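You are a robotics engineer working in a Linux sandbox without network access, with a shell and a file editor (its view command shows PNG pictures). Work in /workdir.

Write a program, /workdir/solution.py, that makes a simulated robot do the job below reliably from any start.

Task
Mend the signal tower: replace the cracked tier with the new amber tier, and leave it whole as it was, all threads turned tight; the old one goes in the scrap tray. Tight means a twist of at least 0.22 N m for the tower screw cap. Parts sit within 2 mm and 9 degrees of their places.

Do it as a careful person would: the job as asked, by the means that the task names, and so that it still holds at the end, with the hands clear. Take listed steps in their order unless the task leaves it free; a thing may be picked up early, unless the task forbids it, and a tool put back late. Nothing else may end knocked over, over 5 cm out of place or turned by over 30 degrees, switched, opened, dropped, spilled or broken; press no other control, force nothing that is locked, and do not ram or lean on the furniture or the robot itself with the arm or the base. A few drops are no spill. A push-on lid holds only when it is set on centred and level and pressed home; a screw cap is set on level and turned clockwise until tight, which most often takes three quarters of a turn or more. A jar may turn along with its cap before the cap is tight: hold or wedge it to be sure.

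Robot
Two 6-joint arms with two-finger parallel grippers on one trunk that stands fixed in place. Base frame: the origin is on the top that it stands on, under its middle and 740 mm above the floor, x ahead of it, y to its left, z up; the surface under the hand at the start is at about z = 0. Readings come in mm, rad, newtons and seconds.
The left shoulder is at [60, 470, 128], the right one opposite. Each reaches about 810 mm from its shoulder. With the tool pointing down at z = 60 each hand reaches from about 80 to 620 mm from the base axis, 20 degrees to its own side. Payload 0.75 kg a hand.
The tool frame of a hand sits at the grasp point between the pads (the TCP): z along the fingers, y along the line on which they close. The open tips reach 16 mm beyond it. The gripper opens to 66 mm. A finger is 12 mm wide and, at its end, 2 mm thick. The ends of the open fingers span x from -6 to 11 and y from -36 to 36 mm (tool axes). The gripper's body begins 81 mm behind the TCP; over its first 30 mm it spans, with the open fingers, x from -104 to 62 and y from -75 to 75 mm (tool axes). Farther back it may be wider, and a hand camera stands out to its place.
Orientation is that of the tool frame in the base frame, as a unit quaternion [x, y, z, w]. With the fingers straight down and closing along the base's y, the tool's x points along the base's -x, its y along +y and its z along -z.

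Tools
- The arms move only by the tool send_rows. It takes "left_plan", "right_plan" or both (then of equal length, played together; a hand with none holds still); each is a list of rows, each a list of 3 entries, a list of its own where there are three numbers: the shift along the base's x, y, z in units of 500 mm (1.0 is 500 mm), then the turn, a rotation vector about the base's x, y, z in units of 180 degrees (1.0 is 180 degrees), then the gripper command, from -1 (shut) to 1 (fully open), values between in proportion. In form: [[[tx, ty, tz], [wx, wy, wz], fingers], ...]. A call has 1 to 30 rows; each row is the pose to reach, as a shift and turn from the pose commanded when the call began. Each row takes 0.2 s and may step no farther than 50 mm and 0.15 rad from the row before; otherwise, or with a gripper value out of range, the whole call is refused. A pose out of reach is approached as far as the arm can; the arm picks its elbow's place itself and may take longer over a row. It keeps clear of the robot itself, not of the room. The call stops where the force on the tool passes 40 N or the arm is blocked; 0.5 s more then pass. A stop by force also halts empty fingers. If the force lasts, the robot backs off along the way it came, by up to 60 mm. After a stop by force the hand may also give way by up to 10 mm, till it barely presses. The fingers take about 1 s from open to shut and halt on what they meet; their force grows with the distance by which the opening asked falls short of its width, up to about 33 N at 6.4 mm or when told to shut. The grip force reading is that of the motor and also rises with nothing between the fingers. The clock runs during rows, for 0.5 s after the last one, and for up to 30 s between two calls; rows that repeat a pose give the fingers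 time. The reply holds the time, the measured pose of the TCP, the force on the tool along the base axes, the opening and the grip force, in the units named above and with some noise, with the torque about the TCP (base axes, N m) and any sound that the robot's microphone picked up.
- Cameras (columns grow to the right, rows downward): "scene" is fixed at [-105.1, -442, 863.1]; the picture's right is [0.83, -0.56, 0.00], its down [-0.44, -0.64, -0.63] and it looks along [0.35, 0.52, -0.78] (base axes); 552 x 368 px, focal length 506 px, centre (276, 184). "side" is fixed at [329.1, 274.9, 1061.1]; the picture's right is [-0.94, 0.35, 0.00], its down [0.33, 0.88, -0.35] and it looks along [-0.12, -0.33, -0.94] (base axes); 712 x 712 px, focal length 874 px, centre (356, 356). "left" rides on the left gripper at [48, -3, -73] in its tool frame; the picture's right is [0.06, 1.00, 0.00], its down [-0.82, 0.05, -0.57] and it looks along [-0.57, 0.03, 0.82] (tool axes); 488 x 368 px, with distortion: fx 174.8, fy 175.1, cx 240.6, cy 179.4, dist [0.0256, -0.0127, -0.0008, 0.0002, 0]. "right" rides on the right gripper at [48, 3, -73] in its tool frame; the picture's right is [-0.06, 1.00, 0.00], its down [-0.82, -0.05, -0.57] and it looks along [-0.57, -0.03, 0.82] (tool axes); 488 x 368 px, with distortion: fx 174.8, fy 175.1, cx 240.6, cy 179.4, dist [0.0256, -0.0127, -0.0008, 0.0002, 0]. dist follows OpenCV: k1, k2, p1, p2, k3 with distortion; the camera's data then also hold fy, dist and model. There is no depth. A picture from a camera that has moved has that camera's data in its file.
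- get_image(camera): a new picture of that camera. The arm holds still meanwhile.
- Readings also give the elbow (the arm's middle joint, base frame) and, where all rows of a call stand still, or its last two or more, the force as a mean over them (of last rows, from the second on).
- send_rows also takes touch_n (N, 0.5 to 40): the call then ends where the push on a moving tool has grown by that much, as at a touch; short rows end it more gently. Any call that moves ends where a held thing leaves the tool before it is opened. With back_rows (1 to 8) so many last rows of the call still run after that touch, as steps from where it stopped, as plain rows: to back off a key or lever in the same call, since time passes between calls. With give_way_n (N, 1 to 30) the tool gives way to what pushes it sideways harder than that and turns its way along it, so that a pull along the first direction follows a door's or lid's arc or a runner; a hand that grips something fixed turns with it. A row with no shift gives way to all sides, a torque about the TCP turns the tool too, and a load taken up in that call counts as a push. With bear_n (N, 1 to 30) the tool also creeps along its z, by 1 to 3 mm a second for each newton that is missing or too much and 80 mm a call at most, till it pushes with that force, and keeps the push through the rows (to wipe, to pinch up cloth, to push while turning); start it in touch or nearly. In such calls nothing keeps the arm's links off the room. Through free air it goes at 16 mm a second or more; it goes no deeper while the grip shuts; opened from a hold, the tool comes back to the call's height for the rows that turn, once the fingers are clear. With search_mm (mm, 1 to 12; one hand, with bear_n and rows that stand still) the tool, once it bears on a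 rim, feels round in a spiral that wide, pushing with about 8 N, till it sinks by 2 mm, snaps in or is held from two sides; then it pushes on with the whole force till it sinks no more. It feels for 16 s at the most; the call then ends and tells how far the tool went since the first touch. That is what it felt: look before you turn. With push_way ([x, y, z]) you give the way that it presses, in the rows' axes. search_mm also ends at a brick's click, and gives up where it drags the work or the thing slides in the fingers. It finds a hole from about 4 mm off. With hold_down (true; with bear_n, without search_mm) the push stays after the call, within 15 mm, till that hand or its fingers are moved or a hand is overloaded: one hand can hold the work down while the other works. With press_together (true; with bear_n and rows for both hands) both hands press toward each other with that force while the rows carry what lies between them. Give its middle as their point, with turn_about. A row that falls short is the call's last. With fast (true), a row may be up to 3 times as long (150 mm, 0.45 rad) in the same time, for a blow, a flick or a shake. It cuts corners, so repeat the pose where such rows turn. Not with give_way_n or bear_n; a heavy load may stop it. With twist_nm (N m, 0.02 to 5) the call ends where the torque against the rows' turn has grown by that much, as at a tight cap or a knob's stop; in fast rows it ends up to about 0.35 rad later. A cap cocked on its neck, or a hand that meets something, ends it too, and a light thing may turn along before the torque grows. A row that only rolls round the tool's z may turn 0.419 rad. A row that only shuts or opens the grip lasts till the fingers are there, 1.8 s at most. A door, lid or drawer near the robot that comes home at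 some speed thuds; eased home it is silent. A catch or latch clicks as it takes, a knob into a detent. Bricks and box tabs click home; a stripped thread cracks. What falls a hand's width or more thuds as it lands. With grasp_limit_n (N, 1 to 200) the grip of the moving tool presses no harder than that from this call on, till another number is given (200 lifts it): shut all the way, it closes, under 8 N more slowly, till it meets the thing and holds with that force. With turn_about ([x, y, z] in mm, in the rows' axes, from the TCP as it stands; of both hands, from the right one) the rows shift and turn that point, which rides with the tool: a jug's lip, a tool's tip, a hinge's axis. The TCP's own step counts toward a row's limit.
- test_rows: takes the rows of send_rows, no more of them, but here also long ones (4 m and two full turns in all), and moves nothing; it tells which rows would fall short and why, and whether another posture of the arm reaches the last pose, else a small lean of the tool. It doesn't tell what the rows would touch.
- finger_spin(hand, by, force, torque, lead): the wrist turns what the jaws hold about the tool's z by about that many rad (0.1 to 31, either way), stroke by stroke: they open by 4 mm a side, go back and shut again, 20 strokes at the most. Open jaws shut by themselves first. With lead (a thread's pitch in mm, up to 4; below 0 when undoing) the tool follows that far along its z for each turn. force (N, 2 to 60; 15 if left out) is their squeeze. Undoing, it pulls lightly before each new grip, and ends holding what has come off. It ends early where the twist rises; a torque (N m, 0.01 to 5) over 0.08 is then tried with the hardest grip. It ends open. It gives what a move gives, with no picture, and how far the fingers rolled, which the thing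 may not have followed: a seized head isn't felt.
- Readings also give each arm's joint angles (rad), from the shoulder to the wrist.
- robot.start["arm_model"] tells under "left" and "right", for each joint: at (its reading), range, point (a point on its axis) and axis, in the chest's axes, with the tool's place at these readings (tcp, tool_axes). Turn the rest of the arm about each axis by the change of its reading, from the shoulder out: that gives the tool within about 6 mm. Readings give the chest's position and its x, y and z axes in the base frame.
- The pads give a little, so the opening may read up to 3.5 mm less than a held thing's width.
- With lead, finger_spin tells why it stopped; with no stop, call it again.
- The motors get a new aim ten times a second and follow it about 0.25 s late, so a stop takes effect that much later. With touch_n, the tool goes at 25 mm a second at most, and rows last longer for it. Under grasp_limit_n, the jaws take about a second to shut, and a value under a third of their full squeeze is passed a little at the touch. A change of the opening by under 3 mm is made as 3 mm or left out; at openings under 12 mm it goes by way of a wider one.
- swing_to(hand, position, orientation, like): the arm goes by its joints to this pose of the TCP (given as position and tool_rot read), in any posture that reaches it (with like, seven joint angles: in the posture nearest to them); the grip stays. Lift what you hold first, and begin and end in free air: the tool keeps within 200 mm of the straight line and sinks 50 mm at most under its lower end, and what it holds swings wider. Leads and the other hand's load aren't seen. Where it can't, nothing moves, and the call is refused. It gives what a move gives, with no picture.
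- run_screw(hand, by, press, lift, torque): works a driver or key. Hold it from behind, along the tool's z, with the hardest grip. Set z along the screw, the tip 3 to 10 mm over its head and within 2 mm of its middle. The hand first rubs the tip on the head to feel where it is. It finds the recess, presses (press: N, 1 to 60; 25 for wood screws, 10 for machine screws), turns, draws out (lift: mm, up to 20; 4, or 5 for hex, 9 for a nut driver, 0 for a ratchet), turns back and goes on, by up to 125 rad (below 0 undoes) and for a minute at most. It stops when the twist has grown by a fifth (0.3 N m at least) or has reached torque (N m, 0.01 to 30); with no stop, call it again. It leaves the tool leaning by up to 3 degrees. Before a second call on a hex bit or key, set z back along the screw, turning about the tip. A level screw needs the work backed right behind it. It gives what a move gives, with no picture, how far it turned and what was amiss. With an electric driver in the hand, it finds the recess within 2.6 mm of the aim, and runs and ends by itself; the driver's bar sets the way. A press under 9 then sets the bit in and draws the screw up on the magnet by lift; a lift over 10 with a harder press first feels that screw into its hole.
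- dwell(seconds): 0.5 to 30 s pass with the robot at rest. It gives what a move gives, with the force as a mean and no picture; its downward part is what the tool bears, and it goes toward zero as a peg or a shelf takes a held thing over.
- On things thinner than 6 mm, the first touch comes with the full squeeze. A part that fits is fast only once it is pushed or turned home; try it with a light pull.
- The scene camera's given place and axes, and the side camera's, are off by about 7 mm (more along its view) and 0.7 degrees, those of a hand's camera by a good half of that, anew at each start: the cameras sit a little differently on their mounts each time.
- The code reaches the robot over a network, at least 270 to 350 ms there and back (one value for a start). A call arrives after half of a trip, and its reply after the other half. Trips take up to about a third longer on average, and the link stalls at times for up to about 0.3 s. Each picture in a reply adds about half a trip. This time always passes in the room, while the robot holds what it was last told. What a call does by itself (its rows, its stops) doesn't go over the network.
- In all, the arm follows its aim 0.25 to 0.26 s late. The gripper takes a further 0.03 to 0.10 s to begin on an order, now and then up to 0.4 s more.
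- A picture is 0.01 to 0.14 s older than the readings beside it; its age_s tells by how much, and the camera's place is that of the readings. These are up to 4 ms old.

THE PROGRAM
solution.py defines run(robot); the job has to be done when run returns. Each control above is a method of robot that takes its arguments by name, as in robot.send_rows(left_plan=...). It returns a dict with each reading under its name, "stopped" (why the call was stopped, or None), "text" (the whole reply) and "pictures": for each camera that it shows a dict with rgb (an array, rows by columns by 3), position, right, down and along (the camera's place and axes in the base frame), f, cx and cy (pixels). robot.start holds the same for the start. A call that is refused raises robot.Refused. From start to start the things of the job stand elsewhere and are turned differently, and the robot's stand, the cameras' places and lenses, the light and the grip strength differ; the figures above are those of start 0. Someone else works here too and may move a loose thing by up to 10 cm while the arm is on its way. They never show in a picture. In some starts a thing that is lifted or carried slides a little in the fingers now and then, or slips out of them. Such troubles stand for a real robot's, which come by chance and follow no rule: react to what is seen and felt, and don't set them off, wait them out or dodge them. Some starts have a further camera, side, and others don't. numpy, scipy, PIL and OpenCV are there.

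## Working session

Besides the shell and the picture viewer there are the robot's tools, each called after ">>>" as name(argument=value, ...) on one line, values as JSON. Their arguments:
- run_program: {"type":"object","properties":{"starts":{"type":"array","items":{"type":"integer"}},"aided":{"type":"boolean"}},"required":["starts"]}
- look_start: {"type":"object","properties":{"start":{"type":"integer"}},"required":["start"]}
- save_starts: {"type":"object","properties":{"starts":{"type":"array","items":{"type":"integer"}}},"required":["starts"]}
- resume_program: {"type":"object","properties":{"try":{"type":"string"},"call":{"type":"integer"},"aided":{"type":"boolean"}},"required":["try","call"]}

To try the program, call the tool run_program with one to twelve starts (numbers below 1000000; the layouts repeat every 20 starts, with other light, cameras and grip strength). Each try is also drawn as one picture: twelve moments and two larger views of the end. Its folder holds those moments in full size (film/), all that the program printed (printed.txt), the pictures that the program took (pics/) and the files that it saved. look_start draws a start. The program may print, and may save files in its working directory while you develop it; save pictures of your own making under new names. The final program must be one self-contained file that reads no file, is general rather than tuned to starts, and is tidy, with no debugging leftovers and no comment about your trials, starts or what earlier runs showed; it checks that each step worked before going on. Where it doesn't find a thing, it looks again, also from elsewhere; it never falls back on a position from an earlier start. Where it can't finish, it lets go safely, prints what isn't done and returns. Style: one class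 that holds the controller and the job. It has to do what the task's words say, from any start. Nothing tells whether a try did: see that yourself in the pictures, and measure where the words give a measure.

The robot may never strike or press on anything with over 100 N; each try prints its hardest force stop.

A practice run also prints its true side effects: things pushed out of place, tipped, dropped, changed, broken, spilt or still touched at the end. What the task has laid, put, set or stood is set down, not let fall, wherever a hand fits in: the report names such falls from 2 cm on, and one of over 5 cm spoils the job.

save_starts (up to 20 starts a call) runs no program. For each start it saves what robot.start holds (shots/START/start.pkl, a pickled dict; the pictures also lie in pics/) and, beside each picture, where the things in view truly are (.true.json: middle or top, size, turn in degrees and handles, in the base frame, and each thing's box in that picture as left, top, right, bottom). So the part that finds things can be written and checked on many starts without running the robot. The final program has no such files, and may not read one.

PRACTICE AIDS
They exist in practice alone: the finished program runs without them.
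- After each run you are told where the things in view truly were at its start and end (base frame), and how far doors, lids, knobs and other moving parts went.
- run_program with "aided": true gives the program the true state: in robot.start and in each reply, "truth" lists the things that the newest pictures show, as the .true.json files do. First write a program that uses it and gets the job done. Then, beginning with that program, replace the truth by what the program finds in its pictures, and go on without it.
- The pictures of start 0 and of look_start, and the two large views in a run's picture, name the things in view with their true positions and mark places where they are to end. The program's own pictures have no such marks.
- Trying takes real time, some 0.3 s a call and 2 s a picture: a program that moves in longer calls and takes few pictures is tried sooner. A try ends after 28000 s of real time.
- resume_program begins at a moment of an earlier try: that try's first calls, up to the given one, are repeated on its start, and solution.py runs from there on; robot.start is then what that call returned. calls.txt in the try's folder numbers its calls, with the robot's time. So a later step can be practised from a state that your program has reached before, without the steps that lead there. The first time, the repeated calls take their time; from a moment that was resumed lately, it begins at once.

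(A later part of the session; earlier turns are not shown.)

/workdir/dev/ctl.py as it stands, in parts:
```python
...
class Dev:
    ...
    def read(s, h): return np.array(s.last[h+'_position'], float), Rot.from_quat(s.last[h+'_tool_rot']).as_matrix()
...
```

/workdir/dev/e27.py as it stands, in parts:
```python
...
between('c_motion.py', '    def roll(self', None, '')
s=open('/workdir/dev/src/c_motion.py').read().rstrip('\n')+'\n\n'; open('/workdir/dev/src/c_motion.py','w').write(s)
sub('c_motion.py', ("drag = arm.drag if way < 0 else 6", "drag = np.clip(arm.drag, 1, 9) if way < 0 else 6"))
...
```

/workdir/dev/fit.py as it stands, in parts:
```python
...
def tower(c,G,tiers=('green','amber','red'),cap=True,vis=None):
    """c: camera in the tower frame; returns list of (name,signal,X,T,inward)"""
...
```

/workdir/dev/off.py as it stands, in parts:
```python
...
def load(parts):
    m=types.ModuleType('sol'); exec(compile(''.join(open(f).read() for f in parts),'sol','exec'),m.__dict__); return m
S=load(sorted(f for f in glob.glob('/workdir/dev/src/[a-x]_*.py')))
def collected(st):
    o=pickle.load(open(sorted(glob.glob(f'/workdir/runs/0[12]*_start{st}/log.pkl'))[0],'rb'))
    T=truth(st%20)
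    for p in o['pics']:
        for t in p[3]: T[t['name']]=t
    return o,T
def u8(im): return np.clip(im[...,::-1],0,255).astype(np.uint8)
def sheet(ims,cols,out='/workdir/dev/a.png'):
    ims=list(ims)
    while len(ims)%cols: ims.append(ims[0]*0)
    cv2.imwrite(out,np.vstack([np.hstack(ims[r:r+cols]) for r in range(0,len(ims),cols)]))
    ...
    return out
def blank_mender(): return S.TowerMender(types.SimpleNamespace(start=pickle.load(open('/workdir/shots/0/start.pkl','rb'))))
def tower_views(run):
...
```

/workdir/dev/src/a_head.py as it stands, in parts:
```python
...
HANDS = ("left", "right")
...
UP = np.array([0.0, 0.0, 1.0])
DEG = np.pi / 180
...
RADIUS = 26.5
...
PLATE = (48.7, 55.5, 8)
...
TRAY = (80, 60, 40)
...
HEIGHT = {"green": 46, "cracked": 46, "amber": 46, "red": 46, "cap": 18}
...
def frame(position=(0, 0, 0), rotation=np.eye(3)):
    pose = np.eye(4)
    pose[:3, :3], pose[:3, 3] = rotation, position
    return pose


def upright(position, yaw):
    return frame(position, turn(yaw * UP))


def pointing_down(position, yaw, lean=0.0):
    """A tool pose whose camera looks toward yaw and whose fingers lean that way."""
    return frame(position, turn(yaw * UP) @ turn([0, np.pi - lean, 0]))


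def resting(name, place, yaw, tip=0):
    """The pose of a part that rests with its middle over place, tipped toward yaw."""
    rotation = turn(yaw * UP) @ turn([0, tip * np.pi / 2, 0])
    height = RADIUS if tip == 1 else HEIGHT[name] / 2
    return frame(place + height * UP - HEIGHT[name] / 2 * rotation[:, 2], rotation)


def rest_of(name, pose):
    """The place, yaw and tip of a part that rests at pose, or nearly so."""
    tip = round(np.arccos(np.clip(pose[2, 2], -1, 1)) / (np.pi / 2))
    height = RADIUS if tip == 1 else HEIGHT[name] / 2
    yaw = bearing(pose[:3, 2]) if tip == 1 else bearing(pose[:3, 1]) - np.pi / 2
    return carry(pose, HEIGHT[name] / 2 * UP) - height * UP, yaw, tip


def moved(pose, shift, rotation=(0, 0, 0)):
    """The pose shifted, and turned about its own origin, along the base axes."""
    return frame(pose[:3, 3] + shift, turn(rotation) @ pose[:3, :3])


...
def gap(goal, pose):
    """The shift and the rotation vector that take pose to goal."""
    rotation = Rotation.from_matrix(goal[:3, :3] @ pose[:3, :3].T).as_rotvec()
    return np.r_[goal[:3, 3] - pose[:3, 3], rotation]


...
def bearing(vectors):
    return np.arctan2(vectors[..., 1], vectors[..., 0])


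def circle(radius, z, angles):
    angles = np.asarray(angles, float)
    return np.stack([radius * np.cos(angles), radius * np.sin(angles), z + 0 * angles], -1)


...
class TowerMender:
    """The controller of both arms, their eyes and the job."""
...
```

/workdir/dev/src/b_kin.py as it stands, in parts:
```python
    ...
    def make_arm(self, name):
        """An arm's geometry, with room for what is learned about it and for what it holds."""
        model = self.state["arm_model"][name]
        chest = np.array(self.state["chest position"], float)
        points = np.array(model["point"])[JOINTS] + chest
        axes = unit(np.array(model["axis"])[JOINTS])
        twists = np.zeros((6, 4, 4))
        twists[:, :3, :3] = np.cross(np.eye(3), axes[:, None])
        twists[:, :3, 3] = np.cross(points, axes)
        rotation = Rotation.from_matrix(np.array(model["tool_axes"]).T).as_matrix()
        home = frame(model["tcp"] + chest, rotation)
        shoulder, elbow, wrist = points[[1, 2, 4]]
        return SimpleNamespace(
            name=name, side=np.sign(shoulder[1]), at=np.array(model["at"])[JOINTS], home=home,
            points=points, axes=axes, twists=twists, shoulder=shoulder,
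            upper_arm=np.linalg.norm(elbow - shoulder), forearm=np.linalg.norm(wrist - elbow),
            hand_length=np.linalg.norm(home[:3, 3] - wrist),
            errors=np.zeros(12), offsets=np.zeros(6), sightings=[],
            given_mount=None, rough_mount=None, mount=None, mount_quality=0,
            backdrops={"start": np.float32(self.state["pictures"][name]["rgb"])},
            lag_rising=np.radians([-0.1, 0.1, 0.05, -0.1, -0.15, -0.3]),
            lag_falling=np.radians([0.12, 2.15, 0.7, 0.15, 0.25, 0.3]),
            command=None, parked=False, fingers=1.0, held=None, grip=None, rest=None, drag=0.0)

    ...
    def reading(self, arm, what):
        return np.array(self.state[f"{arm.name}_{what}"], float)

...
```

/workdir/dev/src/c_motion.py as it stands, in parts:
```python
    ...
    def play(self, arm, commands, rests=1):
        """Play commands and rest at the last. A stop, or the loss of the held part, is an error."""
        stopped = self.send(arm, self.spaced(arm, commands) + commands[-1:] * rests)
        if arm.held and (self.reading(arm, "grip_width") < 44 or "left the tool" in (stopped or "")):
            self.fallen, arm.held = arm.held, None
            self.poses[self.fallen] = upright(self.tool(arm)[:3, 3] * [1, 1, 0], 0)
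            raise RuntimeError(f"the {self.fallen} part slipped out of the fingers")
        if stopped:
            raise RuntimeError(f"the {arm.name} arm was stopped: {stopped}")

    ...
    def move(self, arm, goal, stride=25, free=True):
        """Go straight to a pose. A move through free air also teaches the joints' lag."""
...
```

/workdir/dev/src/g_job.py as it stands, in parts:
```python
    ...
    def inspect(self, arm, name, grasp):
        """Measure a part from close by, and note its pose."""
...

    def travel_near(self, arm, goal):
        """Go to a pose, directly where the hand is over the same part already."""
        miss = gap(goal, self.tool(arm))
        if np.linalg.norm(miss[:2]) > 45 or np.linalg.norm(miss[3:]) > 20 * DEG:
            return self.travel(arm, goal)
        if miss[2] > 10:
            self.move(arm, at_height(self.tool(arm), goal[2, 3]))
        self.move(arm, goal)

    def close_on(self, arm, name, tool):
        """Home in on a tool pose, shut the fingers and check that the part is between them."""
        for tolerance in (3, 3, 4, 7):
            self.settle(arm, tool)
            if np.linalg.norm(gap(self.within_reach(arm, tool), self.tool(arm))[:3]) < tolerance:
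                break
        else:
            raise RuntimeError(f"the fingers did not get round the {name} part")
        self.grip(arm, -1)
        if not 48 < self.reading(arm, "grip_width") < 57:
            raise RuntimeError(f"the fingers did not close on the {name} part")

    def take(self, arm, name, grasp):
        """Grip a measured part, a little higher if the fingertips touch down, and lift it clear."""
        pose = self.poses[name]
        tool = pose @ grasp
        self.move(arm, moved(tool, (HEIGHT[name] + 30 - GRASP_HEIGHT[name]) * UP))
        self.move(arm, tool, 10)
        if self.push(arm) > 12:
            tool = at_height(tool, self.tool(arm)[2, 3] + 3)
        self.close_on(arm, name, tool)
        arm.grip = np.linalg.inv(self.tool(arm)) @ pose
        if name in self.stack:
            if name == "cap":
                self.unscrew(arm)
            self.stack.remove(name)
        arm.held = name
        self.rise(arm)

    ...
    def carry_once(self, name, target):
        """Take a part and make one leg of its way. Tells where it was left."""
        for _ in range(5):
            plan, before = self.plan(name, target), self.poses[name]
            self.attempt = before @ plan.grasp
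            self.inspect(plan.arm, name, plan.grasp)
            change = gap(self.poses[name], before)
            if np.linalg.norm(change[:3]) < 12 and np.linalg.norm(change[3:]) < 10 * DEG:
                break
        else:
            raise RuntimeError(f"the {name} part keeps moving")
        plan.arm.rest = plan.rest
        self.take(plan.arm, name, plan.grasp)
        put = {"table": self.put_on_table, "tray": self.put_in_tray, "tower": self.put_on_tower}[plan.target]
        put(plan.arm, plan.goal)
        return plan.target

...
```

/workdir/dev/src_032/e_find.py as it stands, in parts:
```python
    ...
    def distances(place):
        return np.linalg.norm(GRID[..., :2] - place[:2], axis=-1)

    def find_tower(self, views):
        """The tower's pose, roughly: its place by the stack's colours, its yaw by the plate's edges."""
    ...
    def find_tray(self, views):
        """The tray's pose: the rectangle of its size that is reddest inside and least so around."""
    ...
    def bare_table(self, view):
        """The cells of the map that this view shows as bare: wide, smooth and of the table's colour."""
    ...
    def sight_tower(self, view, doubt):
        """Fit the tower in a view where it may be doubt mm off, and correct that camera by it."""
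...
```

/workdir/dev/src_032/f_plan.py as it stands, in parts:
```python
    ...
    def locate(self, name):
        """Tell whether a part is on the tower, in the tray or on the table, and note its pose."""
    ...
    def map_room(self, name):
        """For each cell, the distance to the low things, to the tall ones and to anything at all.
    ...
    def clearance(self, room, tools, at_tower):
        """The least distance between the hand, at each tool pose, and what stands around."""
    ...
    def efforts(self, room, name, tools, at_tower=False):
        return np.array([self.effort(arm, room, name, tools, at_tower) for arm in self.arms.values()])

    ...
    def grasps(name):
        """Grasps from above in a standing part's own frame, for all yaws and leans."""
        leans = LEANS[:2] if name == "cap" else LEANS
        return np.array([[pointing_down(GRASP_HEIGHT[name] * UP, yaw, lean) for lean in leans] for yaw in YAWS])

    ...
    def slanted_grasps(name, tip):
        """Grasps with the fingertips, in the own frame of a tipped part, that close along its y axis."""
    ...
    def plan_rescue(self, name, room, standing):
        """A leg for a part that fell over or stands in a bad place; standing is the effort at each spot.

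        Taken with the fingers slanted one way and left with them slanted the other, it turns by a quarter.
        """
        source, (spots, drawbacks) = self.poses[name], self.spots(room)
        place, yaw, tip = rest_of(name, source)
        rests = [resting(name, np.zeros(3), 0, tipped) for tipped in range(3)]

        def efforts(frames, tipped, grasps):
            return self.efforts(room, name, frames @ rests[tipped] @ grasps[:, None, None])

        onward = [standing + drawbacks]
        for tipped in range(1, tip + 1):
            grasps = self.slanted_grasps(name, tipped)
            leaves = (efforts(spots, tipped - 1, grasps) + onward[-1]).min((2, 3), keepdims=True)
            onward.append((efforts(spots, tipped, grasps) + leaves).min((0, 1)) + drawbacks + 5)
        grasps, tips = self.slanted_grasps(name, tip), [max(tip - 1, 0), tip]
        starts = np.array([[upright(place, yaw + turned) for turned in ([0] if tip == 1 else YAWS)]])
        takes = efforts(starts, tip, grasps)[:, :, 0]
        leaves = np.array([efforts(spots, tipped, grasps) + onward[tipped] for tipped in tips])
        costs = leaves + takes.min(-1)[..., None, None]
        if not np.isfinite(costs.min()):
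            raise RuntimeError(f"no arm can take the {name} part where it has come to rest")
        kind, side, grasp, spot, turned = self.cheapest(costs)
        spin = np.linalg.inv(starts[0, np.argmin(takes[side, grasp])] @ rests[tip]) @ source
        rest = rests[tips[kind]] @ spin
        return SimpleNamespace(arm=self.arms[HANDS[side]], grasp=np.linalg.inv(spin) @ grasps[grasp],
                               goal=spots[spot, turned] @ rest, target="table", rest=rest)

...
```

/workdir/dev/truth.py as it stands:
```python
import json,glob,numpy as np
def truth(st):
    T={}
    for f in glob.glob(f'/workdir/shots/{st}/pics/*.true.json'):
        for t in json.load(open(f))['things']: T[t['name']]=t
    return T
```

```bash
cd /workdir/dev && cat > c5.py <<'EOF'
from off import *
out={}
for st in (100,103,105,108,111,114,117,119):
    o,T=collected(st); m=S.TowerMender(types.SimpleNamespace(start=o['start']))
    pics=o['pics']; n=len(pics)-4
    def look(p): m.state=p[1]; return m.look(p[0],p[2])
    V=[look(p) for p in pics[:n]]; V.sort(key=lambda v:v.camera in S.HANDS)
    m.tower=m.find_tower(V)
    [m.sight_tower(v,70) for v in V if v.camera in S.HANDS]; [m.sight_tower(look(p),25) for p in pics[n:]]
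    V=[look(p) for p in pics[:n]]; [m.sight_tower(v,30) for v in V]
    m.bare=np.any([m.bare_table(v) for v in V],0); m.views=V; m.tray=m.find_tray(V); m.locate('amber')
    m.bare|=m.distances(m.poses['amber'][:3,3])<45
    out[st]=dict(tower=m.tower,tray=m.tray,bare=m.bare,amber=m.poses['amber'],T=T)
    print(st,m.tower[:2,3],m.tray[:2,3],m.poses['amber'][:2,3])
pickle.dump(out,open('rooms.pkl','wb'))
EOF
python3 c5.py; cat src/d_cam.py | sed -n 150,342p
```

```text
        def refine(step):
            for reach in reaches:
                pose = moved(guess, step[:3], step[3:])
                edges = edges_at(pose)
                found, normals, weights, seen = self.find_edges(view, pose, edges, reach)
                result = least_squares(misses, step, args=(edges, found, normals, weights), x_scale="jac",
                                       loss=self.forgiving_loss, f_scale=reach / 4, max_nfev=25)
                step = result.x
            good = (weights > 0) & (np.abs(result.fun[:-6]) < 0.8 * weights)
            return SimpleNamespace(
                pose=moved(guess, step[:3], step[3:]), quality=good.sum() / max(seen.sum(), 0.3 * len(seen)),
                covariance=0.6 ** 2 * np.linalg.inv(result.jac.T @ result.jac))

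        scores, fits = self.edge_scores(view, guess, edges_at(guess), shifts), []
        while len(fits) < tries and not any(fit.quality > enough for fit in fits):
            shift = shifts[np.argmax(scores)]
            scores[np.linalg.norm(shifts - shift, axis=1) < 3.5] = -np.inf
            fits.append(refine(np.r_[shift, 0, 0, 0]))
        return max(fits, key=lambda fit: fit.quality)

    @staticmethod
    def forgiving_loss(squares):
        """Cauchy's loss for the edges, and plain squares for the six terms of the prior."""
        loss = np.array([np.log1p(squares), 1 / (1 + squares), np.zeros(len(squares))])
        loss[0, -6:], loss[1, -6:] = squares[-6:], 1
        return loss

    @staticmethod
    def facing(eye):
        """The bearing of eye from a part's axis, and half the arc of the side that it sees."""
        return bearing(eye), np.arccos(min(1, (RADIUS + 0.5) / np.hypot(eye[0], eye[1])))

    def cap_edges(self, eye, foot=0):
        """The cap's outline: the far edge of an end that faces the eye, else its near edge."""
        middle, half = self.facing(eye)
        near = middle + half * np.linspace(-0.85, 0.85, 17)
        far = middle + np.pi + (np.pi - half - 0.1) * np.linspace(-1, 1, 49)
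        edges = []
        for radius, z, inward in ((RADIUS, foot, 1), (CAP_TOP, foot + HEIGHT["cap"], -1)):
            if inward * (z - eye[2]) > 0:
                edges.append(arc_edge(radius, z, far, -1, 0, "blue"))
            elif half > 0.3:
                edges.append(arc_edge(RADIUS, z, near, 0, inward, "blue"))
        if abs(eye[2] - foot) < 0.7 * np.hypot(eye[0], eye[1]):
            for radial in circle(1, 0, [middle - half, middle + half]):
                flank = RADIUS * radial + foot * UP
                edges.append(line_edge(flank + 2 * UP, flank + 14 * UP, -radial, 4, "blue"))
        return edges

    def band_edges(self, name, eye, foot=0):
        """The edges of a tier's coloured band."""
        middle, half = self.facing(eye)
        if half < 0.3:
            return []
        near, colour = middle + half * np.linspace(-0.85, 0.85, 17), COLOUR[name]
        edges = [arc_edge(RADIUS, foot + BAND[0], near, 0, 1, colour),
                 arc_edge(RADIUS, foot + BAND[1], near, 0, -1, colour)]
        for radial in circle(1, 0, [middle - half, middle + half]):
            flank = (RADIUS + 0.5) * radial + foot * UP
            edges.append(line_edge(flank + 13 * UP, flank + 37 * UP, -radial, 5, colour))
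        return edges

    def end_edges(self, name, eye, foot=0):
        """The far edge of the end of a tier that faces the eye; at its top, the recess's near edge too."""
        middle, half = self.facing(eye)
        far, top = middle + np.pi + (np.pi - half - 0.1) * np.linspace(-1, 1, 25), foot + HEIGHT[name]
        if eye[2] > top:
            return [arc_edge(RECESS, top, middle + np.linspace(-1.2, 1.2, 21), 1, 0, "white"),
                    arc_edge(RADIUS, top, far, -1, 0, "dark")]
        return [arc_edge(RADIUS, foot + HEIGHT[name] - PITCH, far, -1, 0, "dark")] if half < 0.8 else []

    def part_outline(self, name):
        """The edges of a part seen from close by, where a tier's top also shows its hole and all its rim."""
        def outline(eye):
            if name == "cap":
                return np.vstack(self.cap_edges(eye))
            edges = self.band_edges(name, eye)
            if eye[2] > HEIGHT[name] + 0.25 * np.hypot(eye[0], eye[1]):
                edges += self.end_edges(name, eye)
                edges.append(arc_edge(RECESS, HEIGHT[name], bearing(-eye) + np.linspace(-1, 1, 13), 1, 0, "white"))
                if name not in self.stack:
                    edges.append(arc_edge(HOLE, BAND[1], YAWS[::2], -1, 0, COLOUR[name]))
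            elif eye[2] < 0:
                edges += self.end_edges(name, eye)
            return np.vstack(edges)
        return outline

    def tower_outline(self, eye):
        """The edges of the plate, its label, the white base and the stack."""
        x, y, z = PLATE
        inner, outer, half_length = LABEL
        plate = [line_edge((inner, -24, z), (inner, 24, z), (1, 0, 0), 10, "white"),
                 line_edge((outer, -24, z), (outer, 24, z), (-1, 0, 0), 10, "white")]
        for side in (1, -1):
            low_x, low_y = z * (side * eye[0] < x), z * (side * eye[1] < y)
            plate += [line_edge((side * x, -46, low_x), (side * x, 46, low_x), (-side, 0, 0), 16, "dark"),
                      line_edge((-39, side * y, low_y), (39, side * y, low_y), (0, -side, 0), 14, "dark"),
                      line_edge((inner + 2, side * half_length, z), (outer - 2, side * half_length, z),
                                (0, -side, 0), 3, "white")]
        plate = np.vstack(plate)
        sight = plate[:, None, :3] + np.linspace(0, 1, 200)[:, None] * (eye - plate[:, None, :3])
        behind = (np.hypot(sight[..., 0], sight[..., 1]) < RADIUS + 3) & (sight[..., 2] < self.stack_top() + 2)
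        edges = [plate[~behind.any(1)]]
        middle, half = self.facing(eye)
        if half > 0.3:
            angles = middle + half * np.linspace(-0.85, 0.85, 17)
            edges += [arc_edge(RADIUS, z, angles, 0, way, "white") for z, way in zip(BASE, (1, -1))]
        for name in self.stack:
            if name != "cap":
                edges += self.band_edges(name, eye, self.seat(name))
        top, foot = self.stack[-1], self.seat(self.stack[-1])
        return np.vstack(edges + (self.cap_edges(eye, foot) if top == "cap" else self.end_edges(top, eye, foot)))

    @staticmethod
    def seat(name):
        """The height of a part's foot on the rod. A tier's foot reaches into the tier below."""
        return FIRST_SEAT + PITCH * LEVEL[name] + (HEIGHT["green"] - PITCH if name == "cap" else 0)

    def stack_top(self):
        return self.seat(self.stack[-1]) + HEIGHT[self.stack[-1]]

    def key_yaw(self, view, pose):
        """How far a tier's brass key lies from the x axis of pose; None where no key shows."""
        angles = np.arange(360) * DEG
        pixels = self.project(view, carry(pose, np.array([circle(r, KEY_TOP, angles) for r in (15, 17, 19)])))
        yellow, light = (self.sample(tint, pixels) for tint in self.tints(view)[1:])
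        brass = (ramp(yellow, 0, 0.5) * np.exp(light)).mean(0)
        window = np.arange(-14, 15)
        sums = brass[(np.arange(360)[:, None] + window[7:-7]) % 360].mean(1)
        if sums.max() < 0.08:
            return None
        around = np.argmax(sums) + window
        return np.average(around, weights=ramp(brass[around % 360] / sums.max(), 0.2, 0.7)) * DEG

    def looks_right(self, view, name, pose):
        """Whether a part fitted at pose has its colour, and shows the camera the end that it should.

        A tier's top has a black recess and a key, and the cap's foot has a hole.
        """
        eye = carry(np.linalg.inv(pose), view.pose[:3, 3]) - HEIGHT[name] / 2 * UP
        middle, half = self.facing(eye)
        band = self.project(view, carry(pose @ upright((0, 0, 0), middle), self.band(0)))
        if name != "cap" and half > 0.9 and self.sample(self.colour_map(view, COLOUR[name]), band).mean() < 0.3:
            return False
        if abs(eye[2]) - HEIGHT[name] / 2 < 0.25 * np.hypot(eye[0], eye[1]):
            return True
        radii = np.arange(8) if name == "cap" else np.arange(8, 14)
        points = np.array([circle(radius, HEIGHT[name] * (eye[2] > 0), YAWS) for radius in radii])
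        light = self.sample(self.tints(view)[2], self.project(view, carry(pose, points)))
        if name == "cap":
            return (np.median(light) - light.min() < 0.5) == (eye[2] > 0)
        if eye[2] > 0:
            return np.median(light) < -1.1 or self.key_yaw(view, pose) is not None
        return np.median(light) > -1.1

    def fit_loose(self, view, name):
        """Fit a part near its noted place, whether it stands, is upside down or lies."""
        place, yaw, _ = rest_of(name, self.poses[name])
        outline, fits = self.part_outline(name), []
        shifts = np.mgrid[-21:22:1.5, -21:22:1.5, -4:5:4].reshape(3, -1).T

        def promise(turned):
            pose = resting(name, place, yaw + turned, 1)
            edges = outline(carry(np.linalg.inv(pose), view.pose[:3, 3]))
            return self.edge_scores(view, pose, edges, shifts[1::3]).max()

        for tip, about in ((0, 0), (2, 0), (1, 0), (1, np.pi)):
            turned = max(about + np.arange(-90, 90, 10) * DEG, key=promise) if tip == 1 else 0
            spread = [15, 15, 2.5, 0.7 * DEG, 0.7 * DEG, 10 * DEG if tip == 1 else 1e-4]
            fits.append(self.register(view, outline, resting(name, place, yaw + turned, tip), spread, shifts))
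            if not self.looks_right(view, name, fits[-1].pose):
                fits[-1].quality /= 2
            if fits[-1].quality > 0.75:
                break
        return max(fits, key=lambda fit: fit.quality)

    def check_held(self, arm, view):
        """Measure how a part that is held from above sits in the fingers; blank any held part in the view."""
        name, camera, unblanked = arm.held, view.pose, view.open
        view.pose, view.open, view.grip_seen = arm.mount, np.ones_like(view.open), False
        eye = carry(np.linalg.inv(arm.grip), arm.mount[:3, 3]) - HEIGHT[name] * UP
        if arm.rest is None:
            shifts = np.mgrid[-7:8, -7:8, -28:11].reshape(3, -1).T @ arm.grip[:3, :3].T
            spread = [4, 1.5, 8, 0.7 * DEG, 3 * DEG, 0.7 * DEG]
            fit = self.register(view, self.part_outline(name), arm.grip, spread, shifts[np.abs(shifts[:, 1]) < 2.5])
            key = 0 if name == "cap" or unit(eye)[2] < np.cos(56 * DEG) else self.key_yaw(view, fit.pose)
            view.grip_seen = fit.quality > 0.52 and key is not None
            if view.grip_seen:
                arm.grip = fit.pose @ upright((0, 0, 0), key)
        view.open, hull = unblanked, np.vstack([circle(RADIUS + 1, z, YAWS) for z in (0, HEIGHT[name])])
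        self.blank(view, self.project(view, carry(arm.grip, hull)))
        view.pose = camera
Traceback (most recent call last):
  File "/workdir/dev/c5.py", line 4, in <module>
    o,T=collected(st); m=S.TowerMender(types.SimpleNamespace(start=o['start']))
                         ~~~~~~~~~~~~~^^^^^^^^^^^^^^^^^^^^^^^^^^^^^^^^^^^^^^^^^
  File "sol", line 174, in __init__
AttributeError: 'types.SimpleNamespace' object has no attribute 'Refused'
```

```bash
cd /workdir/dev && sed -i "s/types.SimpleNamespace(start=o\['start'\])/types.SimpleNamespace(start=o['start'],Refused=KeyError)/" c5.py c4.py && sed -i "s/def blank_mender(): return S.TowerMender(types.SimpleNamespace(start=/def blank_mender(): return S.TowerMender(types.SimpleNamespace(Refused=KeyError,start=/" off.py && python3 c5.py
cat > c6.py <<'EOF'
from off import *
R=pickle.load(open('rooms.pkl','rb')); D=np.pi/180
def cases(m):
    for b in np.arange(-100,101,20)*D:
        for dy in (-12,12):
            yield 'pole',S.circle(74,0,b)+S.circle(dy,0,b+np.pi/2),b+np.pi/2
    for k in range(4):
        yaw=S.bearing(m.tower[:3,0])+k*np.pi/2; half=S.PLATE[k%2]
        for dy in (-40,0,40):
            p=m.tower[:3,3]+S.circle(half+19.5,0,yaw)+S.circle(dy,0,yaw+np.pi/2)
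            if np.linalg.norm(p)>73: yield 'plate',p,yaw+np.pi/2
    for k in range(4):
        yaw=S.bearing(m.tray[:3,0])+k*np.pi/2; half=S.TRAY[k%2]
        for dy in (-40,0,40):
            p=m.tray[:3,3]+S.circle(half+27,0,yaw)+S.circle(dy,0,yaw+np.pi/2)
            if np.linalg.norm(p)>73 and np.linalg.norm(p-m.tower[:3,3])>80: yield 'tray',p,yaw+np.pi/2
def mender(st):
    m=blank_mender(); r=R[st]; m.tower,m.tray,m.bare=r['tower'],r['tray'],r['bare'].copy(); m.stack=['green']; return m
if __name__=='__main__':
  import collections
  tot=collections.defaultdict(lambda:np.zeros(2))
  for st in R:
    m=mender(st); line=''
    for kind,p,yaw in cases(m):
        m.poses['amber']=S.resting('amber',p,yaw,1); room=m.map_room('amber')
        e=m.efforts(room,'amber',m.poses['amber']@m.slanted_grasps('amber',1))
        ok=np.isfinite(e.min()); tot[kind]+=(ok,1); line+=kind[1] if not ok else '.'
    print(st,line)
  print(dict(tot))
EOF
python3 c6.py
```

```text
100 [220.35 -46.29] [268. 188.] [100. -20.]
103 [127.76 -49.45] [180. 188.] [256. -52.]
105 [315.98  51.52] [372. 284.] [164.  20.]
108 [176.15  -0.56] [224. 232.] [100. -84.]
111 [166.27 -49.37] [220. 196.] [ 228. -184.]
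114 [323.13  52.57] [380. 288.] [128. -64.]
117 [167.47  51.95] [212. 284.] [ 148. -152.]
119 [175.07 -97.19] [228. 144.] [ 124. -240.]
100 oooooooooooooooooooooo.l..l..l..l.............
103 oooooooooooooooooooooollll..l..ll............
105 oooooooooooooooooooooo.l..ll.l..l.............
108 oooooooooooooooooooooo.l..l..l..l.............
111 oooooooooooooooooooooolll.l..l..ll............
114 oooooooooooooooooooooo.l..ll.l..l.............
117 oooooooooooooooooooooolllll..l..l.............
119 oooooooooooooooooooooolll.l..l..ll............
{'pole': array([  0., 176.]), 'plate': array([49., 95.]), 'tray': array([96., 96.])}
```

```bash
cd /workdir/dev && cat > c7.py <<'EOF'
from c6 import *
import collections,itertools
def endwise(name,leans=S.SLANTS,depth=12):
    rest=S.resting(name,np.zeros(3),0,1); mid=S.RADIUS*S.UP; out=[]
    for facing,slant in itertools.product((np.pi/2,-np.pi/2),leans):
        axes=S.pointing_down((0,0,0),facing,slant)[:3,:3]
        out.append(np.linalg.inv(rest)@S.frame(mid-axes@(3,0,11+depth),axes))
    return np.array(out)
tot=collections.defaultdict(lambda:np.zeros(5))
for st in R:
    m=mender(st); l1=l2=l3=''
    for kind,p,yaw in cases(m):
        m.poses['amber']=S.resting('amber',p,yaw,1); room=m.map_room('amber')
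        a=np.isfinite(m.efforts(room,'amber',m.poses['amber']@m.slanted_grasps('amber',1)).min())
        b=np.isfinite(m.efforts(room,'amber',m.poses['amber']@endwise('amber')).min())
        c=np.isfinite(m.efforts(room,'amber',S.upright(p,0)@m.grasps('amber')).min())
        d=c or np.isfinite(m.efforts(room,'amber',np.array([S.upright(p,y) for y in S.YAWS])[:,None]@m.slanted_grasps('amber',0)).min())
        tot[kind]+=(a,a or b,c,d,1); l1+='.' if a else ('e' if b else 'X'); l2+='.' if c else ('s' if d else 'X')
    print(st,m.tower[:2,3].round(),'\n  lying   ',l1,'\n  standing',l2)
print(dict(tot))
EOF
python3 c7.py
```

```text
100 [220. -46.] 
  lying    XXXXeeeeeeeeeeeeeeXXXX.e..e..e..e............. 
  standing sss................sss........................
103 [128. -49.] 
  lying    XXXXeXXXXXXXXeeeeeXXXXXXee..e..eX............ 
  standing sssXXXXXXXXXXXs....sssX......................
105 [316.  52.] 
  lying    XXXXeeeeeeeeeeeeeeXXXX.e..ee.e..e............. 
  standing XXX................XXX........................
108 [176.  -1.] 
  lying    XXXXeeeXXXXXXXXeeeXXXX.e..e..e..e............. 
  standing sss....ssXXXXs.....sss.s............s.........
111 [166. -49.] 
  lying    XXXXeeXXXXXeXeeeeeXXXXXee.e..e..ee............ 
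  standing sss...XXXXXXs......sssss......................
114 [323.  53.] 
  lying    XXXXeeeeeeeeeeeeeeXXXX.e..ee.e..e............. 
  standing XXX................XXX........................
117 [167.  52.] 
  lying    XXXXeeeeeXeXXXXXeeXXXXeeXee..e..e............. 
  standing sss......sXXXXXX...sss..s...........ss........
119 [175. -97.] 
  lying    XXXXeXXXXeeeeeeeeeXXXXeee.e..e..ee............ 
  standing sss....XX..........sss........................
{'pole': array([  0.,  80.,  93., 135., 176.]), 'plate': array([49., 90., 90., 94., 95.]), 'tray': array([96., 96., 93., 96., 96.])}
```

```bash
cd /workdir/dev && cat > c8.py <<'EOF'
from c6 import *
import collections,itertools
def endwise(name,leans=S.SLANTS,depth=12,skews=(0,)):
    rest=S.resting(name,np.zeros(3),0,1); mid=S.RADIUS*S.UP; out=[]
    for facing,slant,skew in itertools.product((np.pi/2,-np.pi/2),leans,skews):
        axes=S.pointing_down((0,0,0),facing+skew*D,slant)[:3,:3]
        out.append(np.linalg.inv(rest)@S.frame(mid-axes@(3,0,11+depth),axes))
    return np.array(out)
fam={'plain':endwise('amber'),'sk12':endwise('amber',skews=(0,-12,12)),'sk20':endwise('amber',skews=(0,-20,20)),
 'fine':endwise('amber',leans=np.arange(-45,46,15)*D,skews=(0,-20,20)),'fine30':endwise('amber',leans=np.arange(-45,46,15)*D,skews=(0,-15,15,-30,30)),
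 'deep':endwise('amber',depth=4,leans=np.arange(-45,46,15)*D,skews=(0,-20,20))}
tot=collections.defaultdict(lambda:np.zeros(len(fam)+2))
for st in R:
    m=mender(st); l1=''
    for kind,p,yaw in cases(m):
        if kind=='tray' or p[0]<20: continue
        m.poses['amber']=S.resting('amber',p,yaw,1); room=m.map_room('amber')
        a=np.isfinite(m.efforts(room,'amber',m.poses['amber']@m.slanted_grasps('amber',1)).min())
        r=[a or np.isfinite(m.efforts(room,'amber',m.poses['amber']@g).min()) for g in fam.values()]
        peer=np.isfinite(m.efforts(room,'amber',S.upright(p+50*S.UP,0)@m.grasps('amber')).min())
        tot[kind]+=r+[peer,1]; l1+='.' if a else ('e' if r[3] else 'X')
    print(st,m.tower[:2,3].round(),l1)
print(list(fam),dict(tot))
m=mender(108); m.tower[:2,3]=170,0
for y in (80,85,90,95):
    m.poses['amber']=S.resting('amber',np.array([76,-19,0.]),y*D,1); room=m.map_room('amber')
    print(y,{k:(round(m.efforts(room,'amber',m.poses['amber']@g).min(),1),round(m.clearance(room,m.poses['amber']@g,False).max(),1)) for k,g in fam.items()})
EOF
python3 c8.py
```

```text
100 [220. -46.] eeeeeeeeeeeeeeee.e..e..e..e.
103 [128. -49.] eeXXXXXXXXeeeeeeXeee..e..ee
105 [316.  52.] eeeeeeeeeeeeeeee.e..ee.e..e.
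108 [176.  -1.] eeeeeeXXXXeeeeee.e..e..e..e.
111 [166. -49.] eeeeeeXXeeeeeeeeeee.e..e..ee
114 [323.  53.] eeeeeeeeeeeeeeee.e..ee.e..e.
117 [167.  52.] eeeeeeeeXXeeeeeeeeeee..e..e.
119 [175. -97.] eeeeeeXeeeeeeeeeeee.e..e..ee
['plain', 'sk12', 'sk20', 'fine', 'fine30', 'deep'] {'pole': array([ 80.,  91., 102., 111., 116., 107., 126., 128.]), 'plate': array([90., 91., 91., 94., 94., 93., 95., 95.])}
80 {'plain': (np.float64(inf), np.float64(1.9)), 'sk12': (np.float64(10.9), np.float64(7.5)), 'sk20': (np.float64(inf), np.float64(5.9)), 'fine': (np.float64(inf), np.float64(9.7)), 'fine30': (np.float64(inf), np.float64(11.9)), 'deep': (np.float64(inf), np.float64(6.2))}
85 {'plain': (np.float64(inf), np.float64(2.5)), 'sk12': (np.float64(inf), np.float64(5.9)), 'sk20': (np.float64(11.2), np.float64(7.0)), 'fine': (np.float64(inf), np.float64(11.9)), 'fine30': (np.float64(inf), np.float64(9.7)), 'deep': (np.float64(13.5), np.float64(7.8))}
90 {'plain': (np.float64(inf), np.float64(5.9)), 'sk12': (np.float64(inf), np.float64(5.9)), 'sk20': (np.float64(12.8), np.float64(5.9)), 'fine': (np.float64(inf), np.float64(10.6)), 'fine30': (np.float64(11.9), np.float64(9.7)), 'deep': (np.float64(inf), np.float64(7.2))}
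95 {'plain': (np.float64(inf), np.float64(5.9)), 'sk12': (np.float64(inf), np.float64(5.9)), 'sk20': (np.float64(inf), np.float64(5.9)), 'fine': (np.float64(11.9), np.float64(10.4)), 'fine30': (np.float64(inf), np.float64(11.9)), 'deep': (np.float64(inf), np.float64(6.0))}
```

```bash
cd /workdir/dev && python3 - <<'EOF'
def rep(f,a,b):
    s=open(f).read(); assert s.count(a)==1,(f,a,s.count(a)); open(f,'w').write(s.replace(a,b))
rep('src/b_kin.py',"held=None, grip=None, rest=None, drag=0.0)","held=None, grip=None, width=None, rest=None, drag=0.0)")
rep('src/c_motion.py','self.reading(arm, "grip_width") < 44 or','self.reading(arm, "grip_width") < arm.width - 9 or')
rep('src/g_job.py','if not 48 < self.reading(arm, "grip_width") < 57:','if not arm.width - 5 < self.reading(arm, "grip_width") < 2 * RADIUS + 4:')
rep('src/g_job.py','''        tool = pose @ grasp
        self.move(arm, moved(tool, (HEIGHT''','''        tool = pose @ grasp
        arm.width = HEIGHT[name] if abs(grasp[2, 1]) > 0.5 else 2 * RADIUS
        self.move(arm, moved(tool, (HEIGHT''')
rep('src/g_job.py','''    def travel_near(self, arm, goal):''','''    def inspect_from_above(self, name):
        """Measure a part that no hand fits round, as it is thought to rest, from a little higher up."""
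        tools = upright(rest_of(name, self.poses[name])[0] + 45 * UP, 0) @ self.grasps(name)
        costs = self.efforts(self.map_room(name), name, tools)
        if np.isfinite(costs.min()):
            side, yaw, lean = self.cheapest(costs)
            self.attempt = tools[yaw, lean]
            self.inspect(self.arms[HANDS[side]], name, np.linalg.inv(self.poses[name]) @ self.attempt)

    def travel_near(self, arm, goal):''')
rep('src/g_job.py','''            plan, before = self.plan(name, target), self.poses[name]
            self.attempt = before @ plan.grasp
            self.inspect(plan.arm, name, plan.grasp)
            change = gap(self.poses[name], before)
            if np.linalg.norm(change[:3]) < 12 and np.linalg.norm(change[3:]) < 10 * DEG:
                break
''','''            try:
                plan = self.plan(name, target)
            except RuntimeError:
                self.inspect_from_above(name)
                plan = self.plan(name, target)
            before = self.poses[name]
            self.attempt = before @ plan.grasp
            self.inspect(plan.arm, name, plan.grasp)
            change = gap(self.poses[name], before)
            room_left = self.clearance(self.map_room(name), self.poses[name] @ plan.grasp, name in self.stack)
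            if np.linalg.norm(change[:3]) < 12 and np.linalg.norm(change[3:]) < 10 * DEG and room_left > 3:
                break
''')
rep('src/f_plan.py','''    @staticmethod
    def cheapest(costs):''','''    def endwise_grasps(self, name, room):
        """The easiest few grasps of a lying part by its two ends, in its own frame."""
        grasps = []
        for facing, skew, slant in itertools.product((90, -90), range(-20, 21, 10), range(-45, 46, 9)):
            tool = pointing_down(RADIUS * UP, (facing + skew) * DEG, slant * DEG) @ frame((-3, 0, -22))
            grasps.append(np.linalg.inv(resting(name, np.zeros(3), 0, 1)) @ tool)
        grasps = np.array(grasps)
        return grasps[np.argsort(self.efforts(room, name, self.poses[name] @ grasps).min(0))[:4]]

    @staticmethod
    def cheapest(costs):''')
rep('src/f_plan.py','''        Taken with the fingers slanted one way and left with them slanted the other, it turns by a quarter.
''','''        Taken with the fingers slanted one way and left with them slanted the other, it turns by a quarter.
        One that has rolled against something is first taken by its ends and laid down in the open.
''')
rep('src/f_plan.py','''        starts = np.array([[upright(place, yaw + turned)''','''        if tip == 1:
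            grasps = np.concatenate([grasps, self.endwise_grasps(name, room)])
        starts = np.array([[upright(place, yaw + turned)''')
EOF
cat > c9.py <<'EOF'
from c6 import *
import time
m=mender(108); m.tower[:2,3]=170,0
for x,yy,y in ((76,-19,80),(76,-19,85),(76,-19,90),(76,-19,95),(76,-19,-90),(74,-15,90),(78,-22,90),(170,-75,0),(250,-150,30)):
    m.poses['amber']=S.resting('amber',np.array([x,yy,0.]),y*D,1); t=time.time()
    try:
        p=m.plan('amber','tower'); T=m.poses['amber']@p.grasp
        print(x,yy,y,p.arm.name,'endwise' if abs(p.grasp[2,1])>.5 else 'across',T[:3,3],'z',T[:3,2],'x',T[:3,0],'clear',round(m.clearance(m.map_room('amber'),T,False),1),'goal',S.rest_of('amber',p.goal),round(time.time()-t,1))
    except RuntimeError as e: print(x,yy,y,e)
EOF
python3 c9.py
```

```text
76 -19 80 right endwise [ 85.07 -22.3   46.5 ] z [-0.29  0.11 -0.95] x [-0.89  0.33  0.31] clear 10.4 goal (array([320., -80.,   0.]), np.float64(1.5707963267948963), 1) 4.2
76 -19 85 right endwise [ 82.63 -22.09  47.46] z [-0.41  0.19 -0.89] x [ 0.81 -0.38 -0.45] clear 5.4 goal (array([320., -80.,   0.]), np.float64(-0.5235987755982994), 1) 4.3
76 -19 90 right endwise [ 85.07 -22.3   46.5 ] z [-0.29  0.11 -0.95] x [-0.89  0.33  0.31] clear 10.4 goal (array([ 180., -160.,    0.]), np.float64(2.8797932657906435), 1) 4.3
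76 -19 95 no arm can take the amber part where it has come to rest
76 -19 -90 right endwise [ 85.07 -22.3   46.5 ] z [-0.29  0.11 -0.95] x [-0.89  0.33  0.31] clear 10.4 goal (array([320., -80.,   0.]), np.float64(-0.5235987755982994), 1) 4.3
74 -15 90 no arm can take the amber part where it has come to rest
78 -22 90 right endwise [ 87.07 -25.3   46.5 ] z [-0.29  0.11 -0.95] x [-0.89  0.33  0.31] clear 8.9 goal (array([ 180., -160.,    0.]), np.float64(2.8797932657906435), 1) 4.3
170 -75 0 right endwise [170.   -68.6   47.76] z [-0.   -0.16 -0.99] x [-0.   -0.99  0.16] clear 23.4 goal (array([320., -80.,   0.]), np.float64(-0.5235987755982994), 1) 4.0
250 -150 30 right across [ 262.9  -142.55   32.16] z [-0.61 -0.35 -0.71] x [-0.61 -0.35  0.71] clear 16.0 goal (array([340.,   0.,  -0.]), np.float64(1.5707963267948966), 0) 3.7
```

>>> save_starts(starts=[3368])

```text
shots/3368: start.pkl, pics/000_scene.true.json, pics/000_right.true.json, pics/000_left.true.json, pics/000_side.true.json
```

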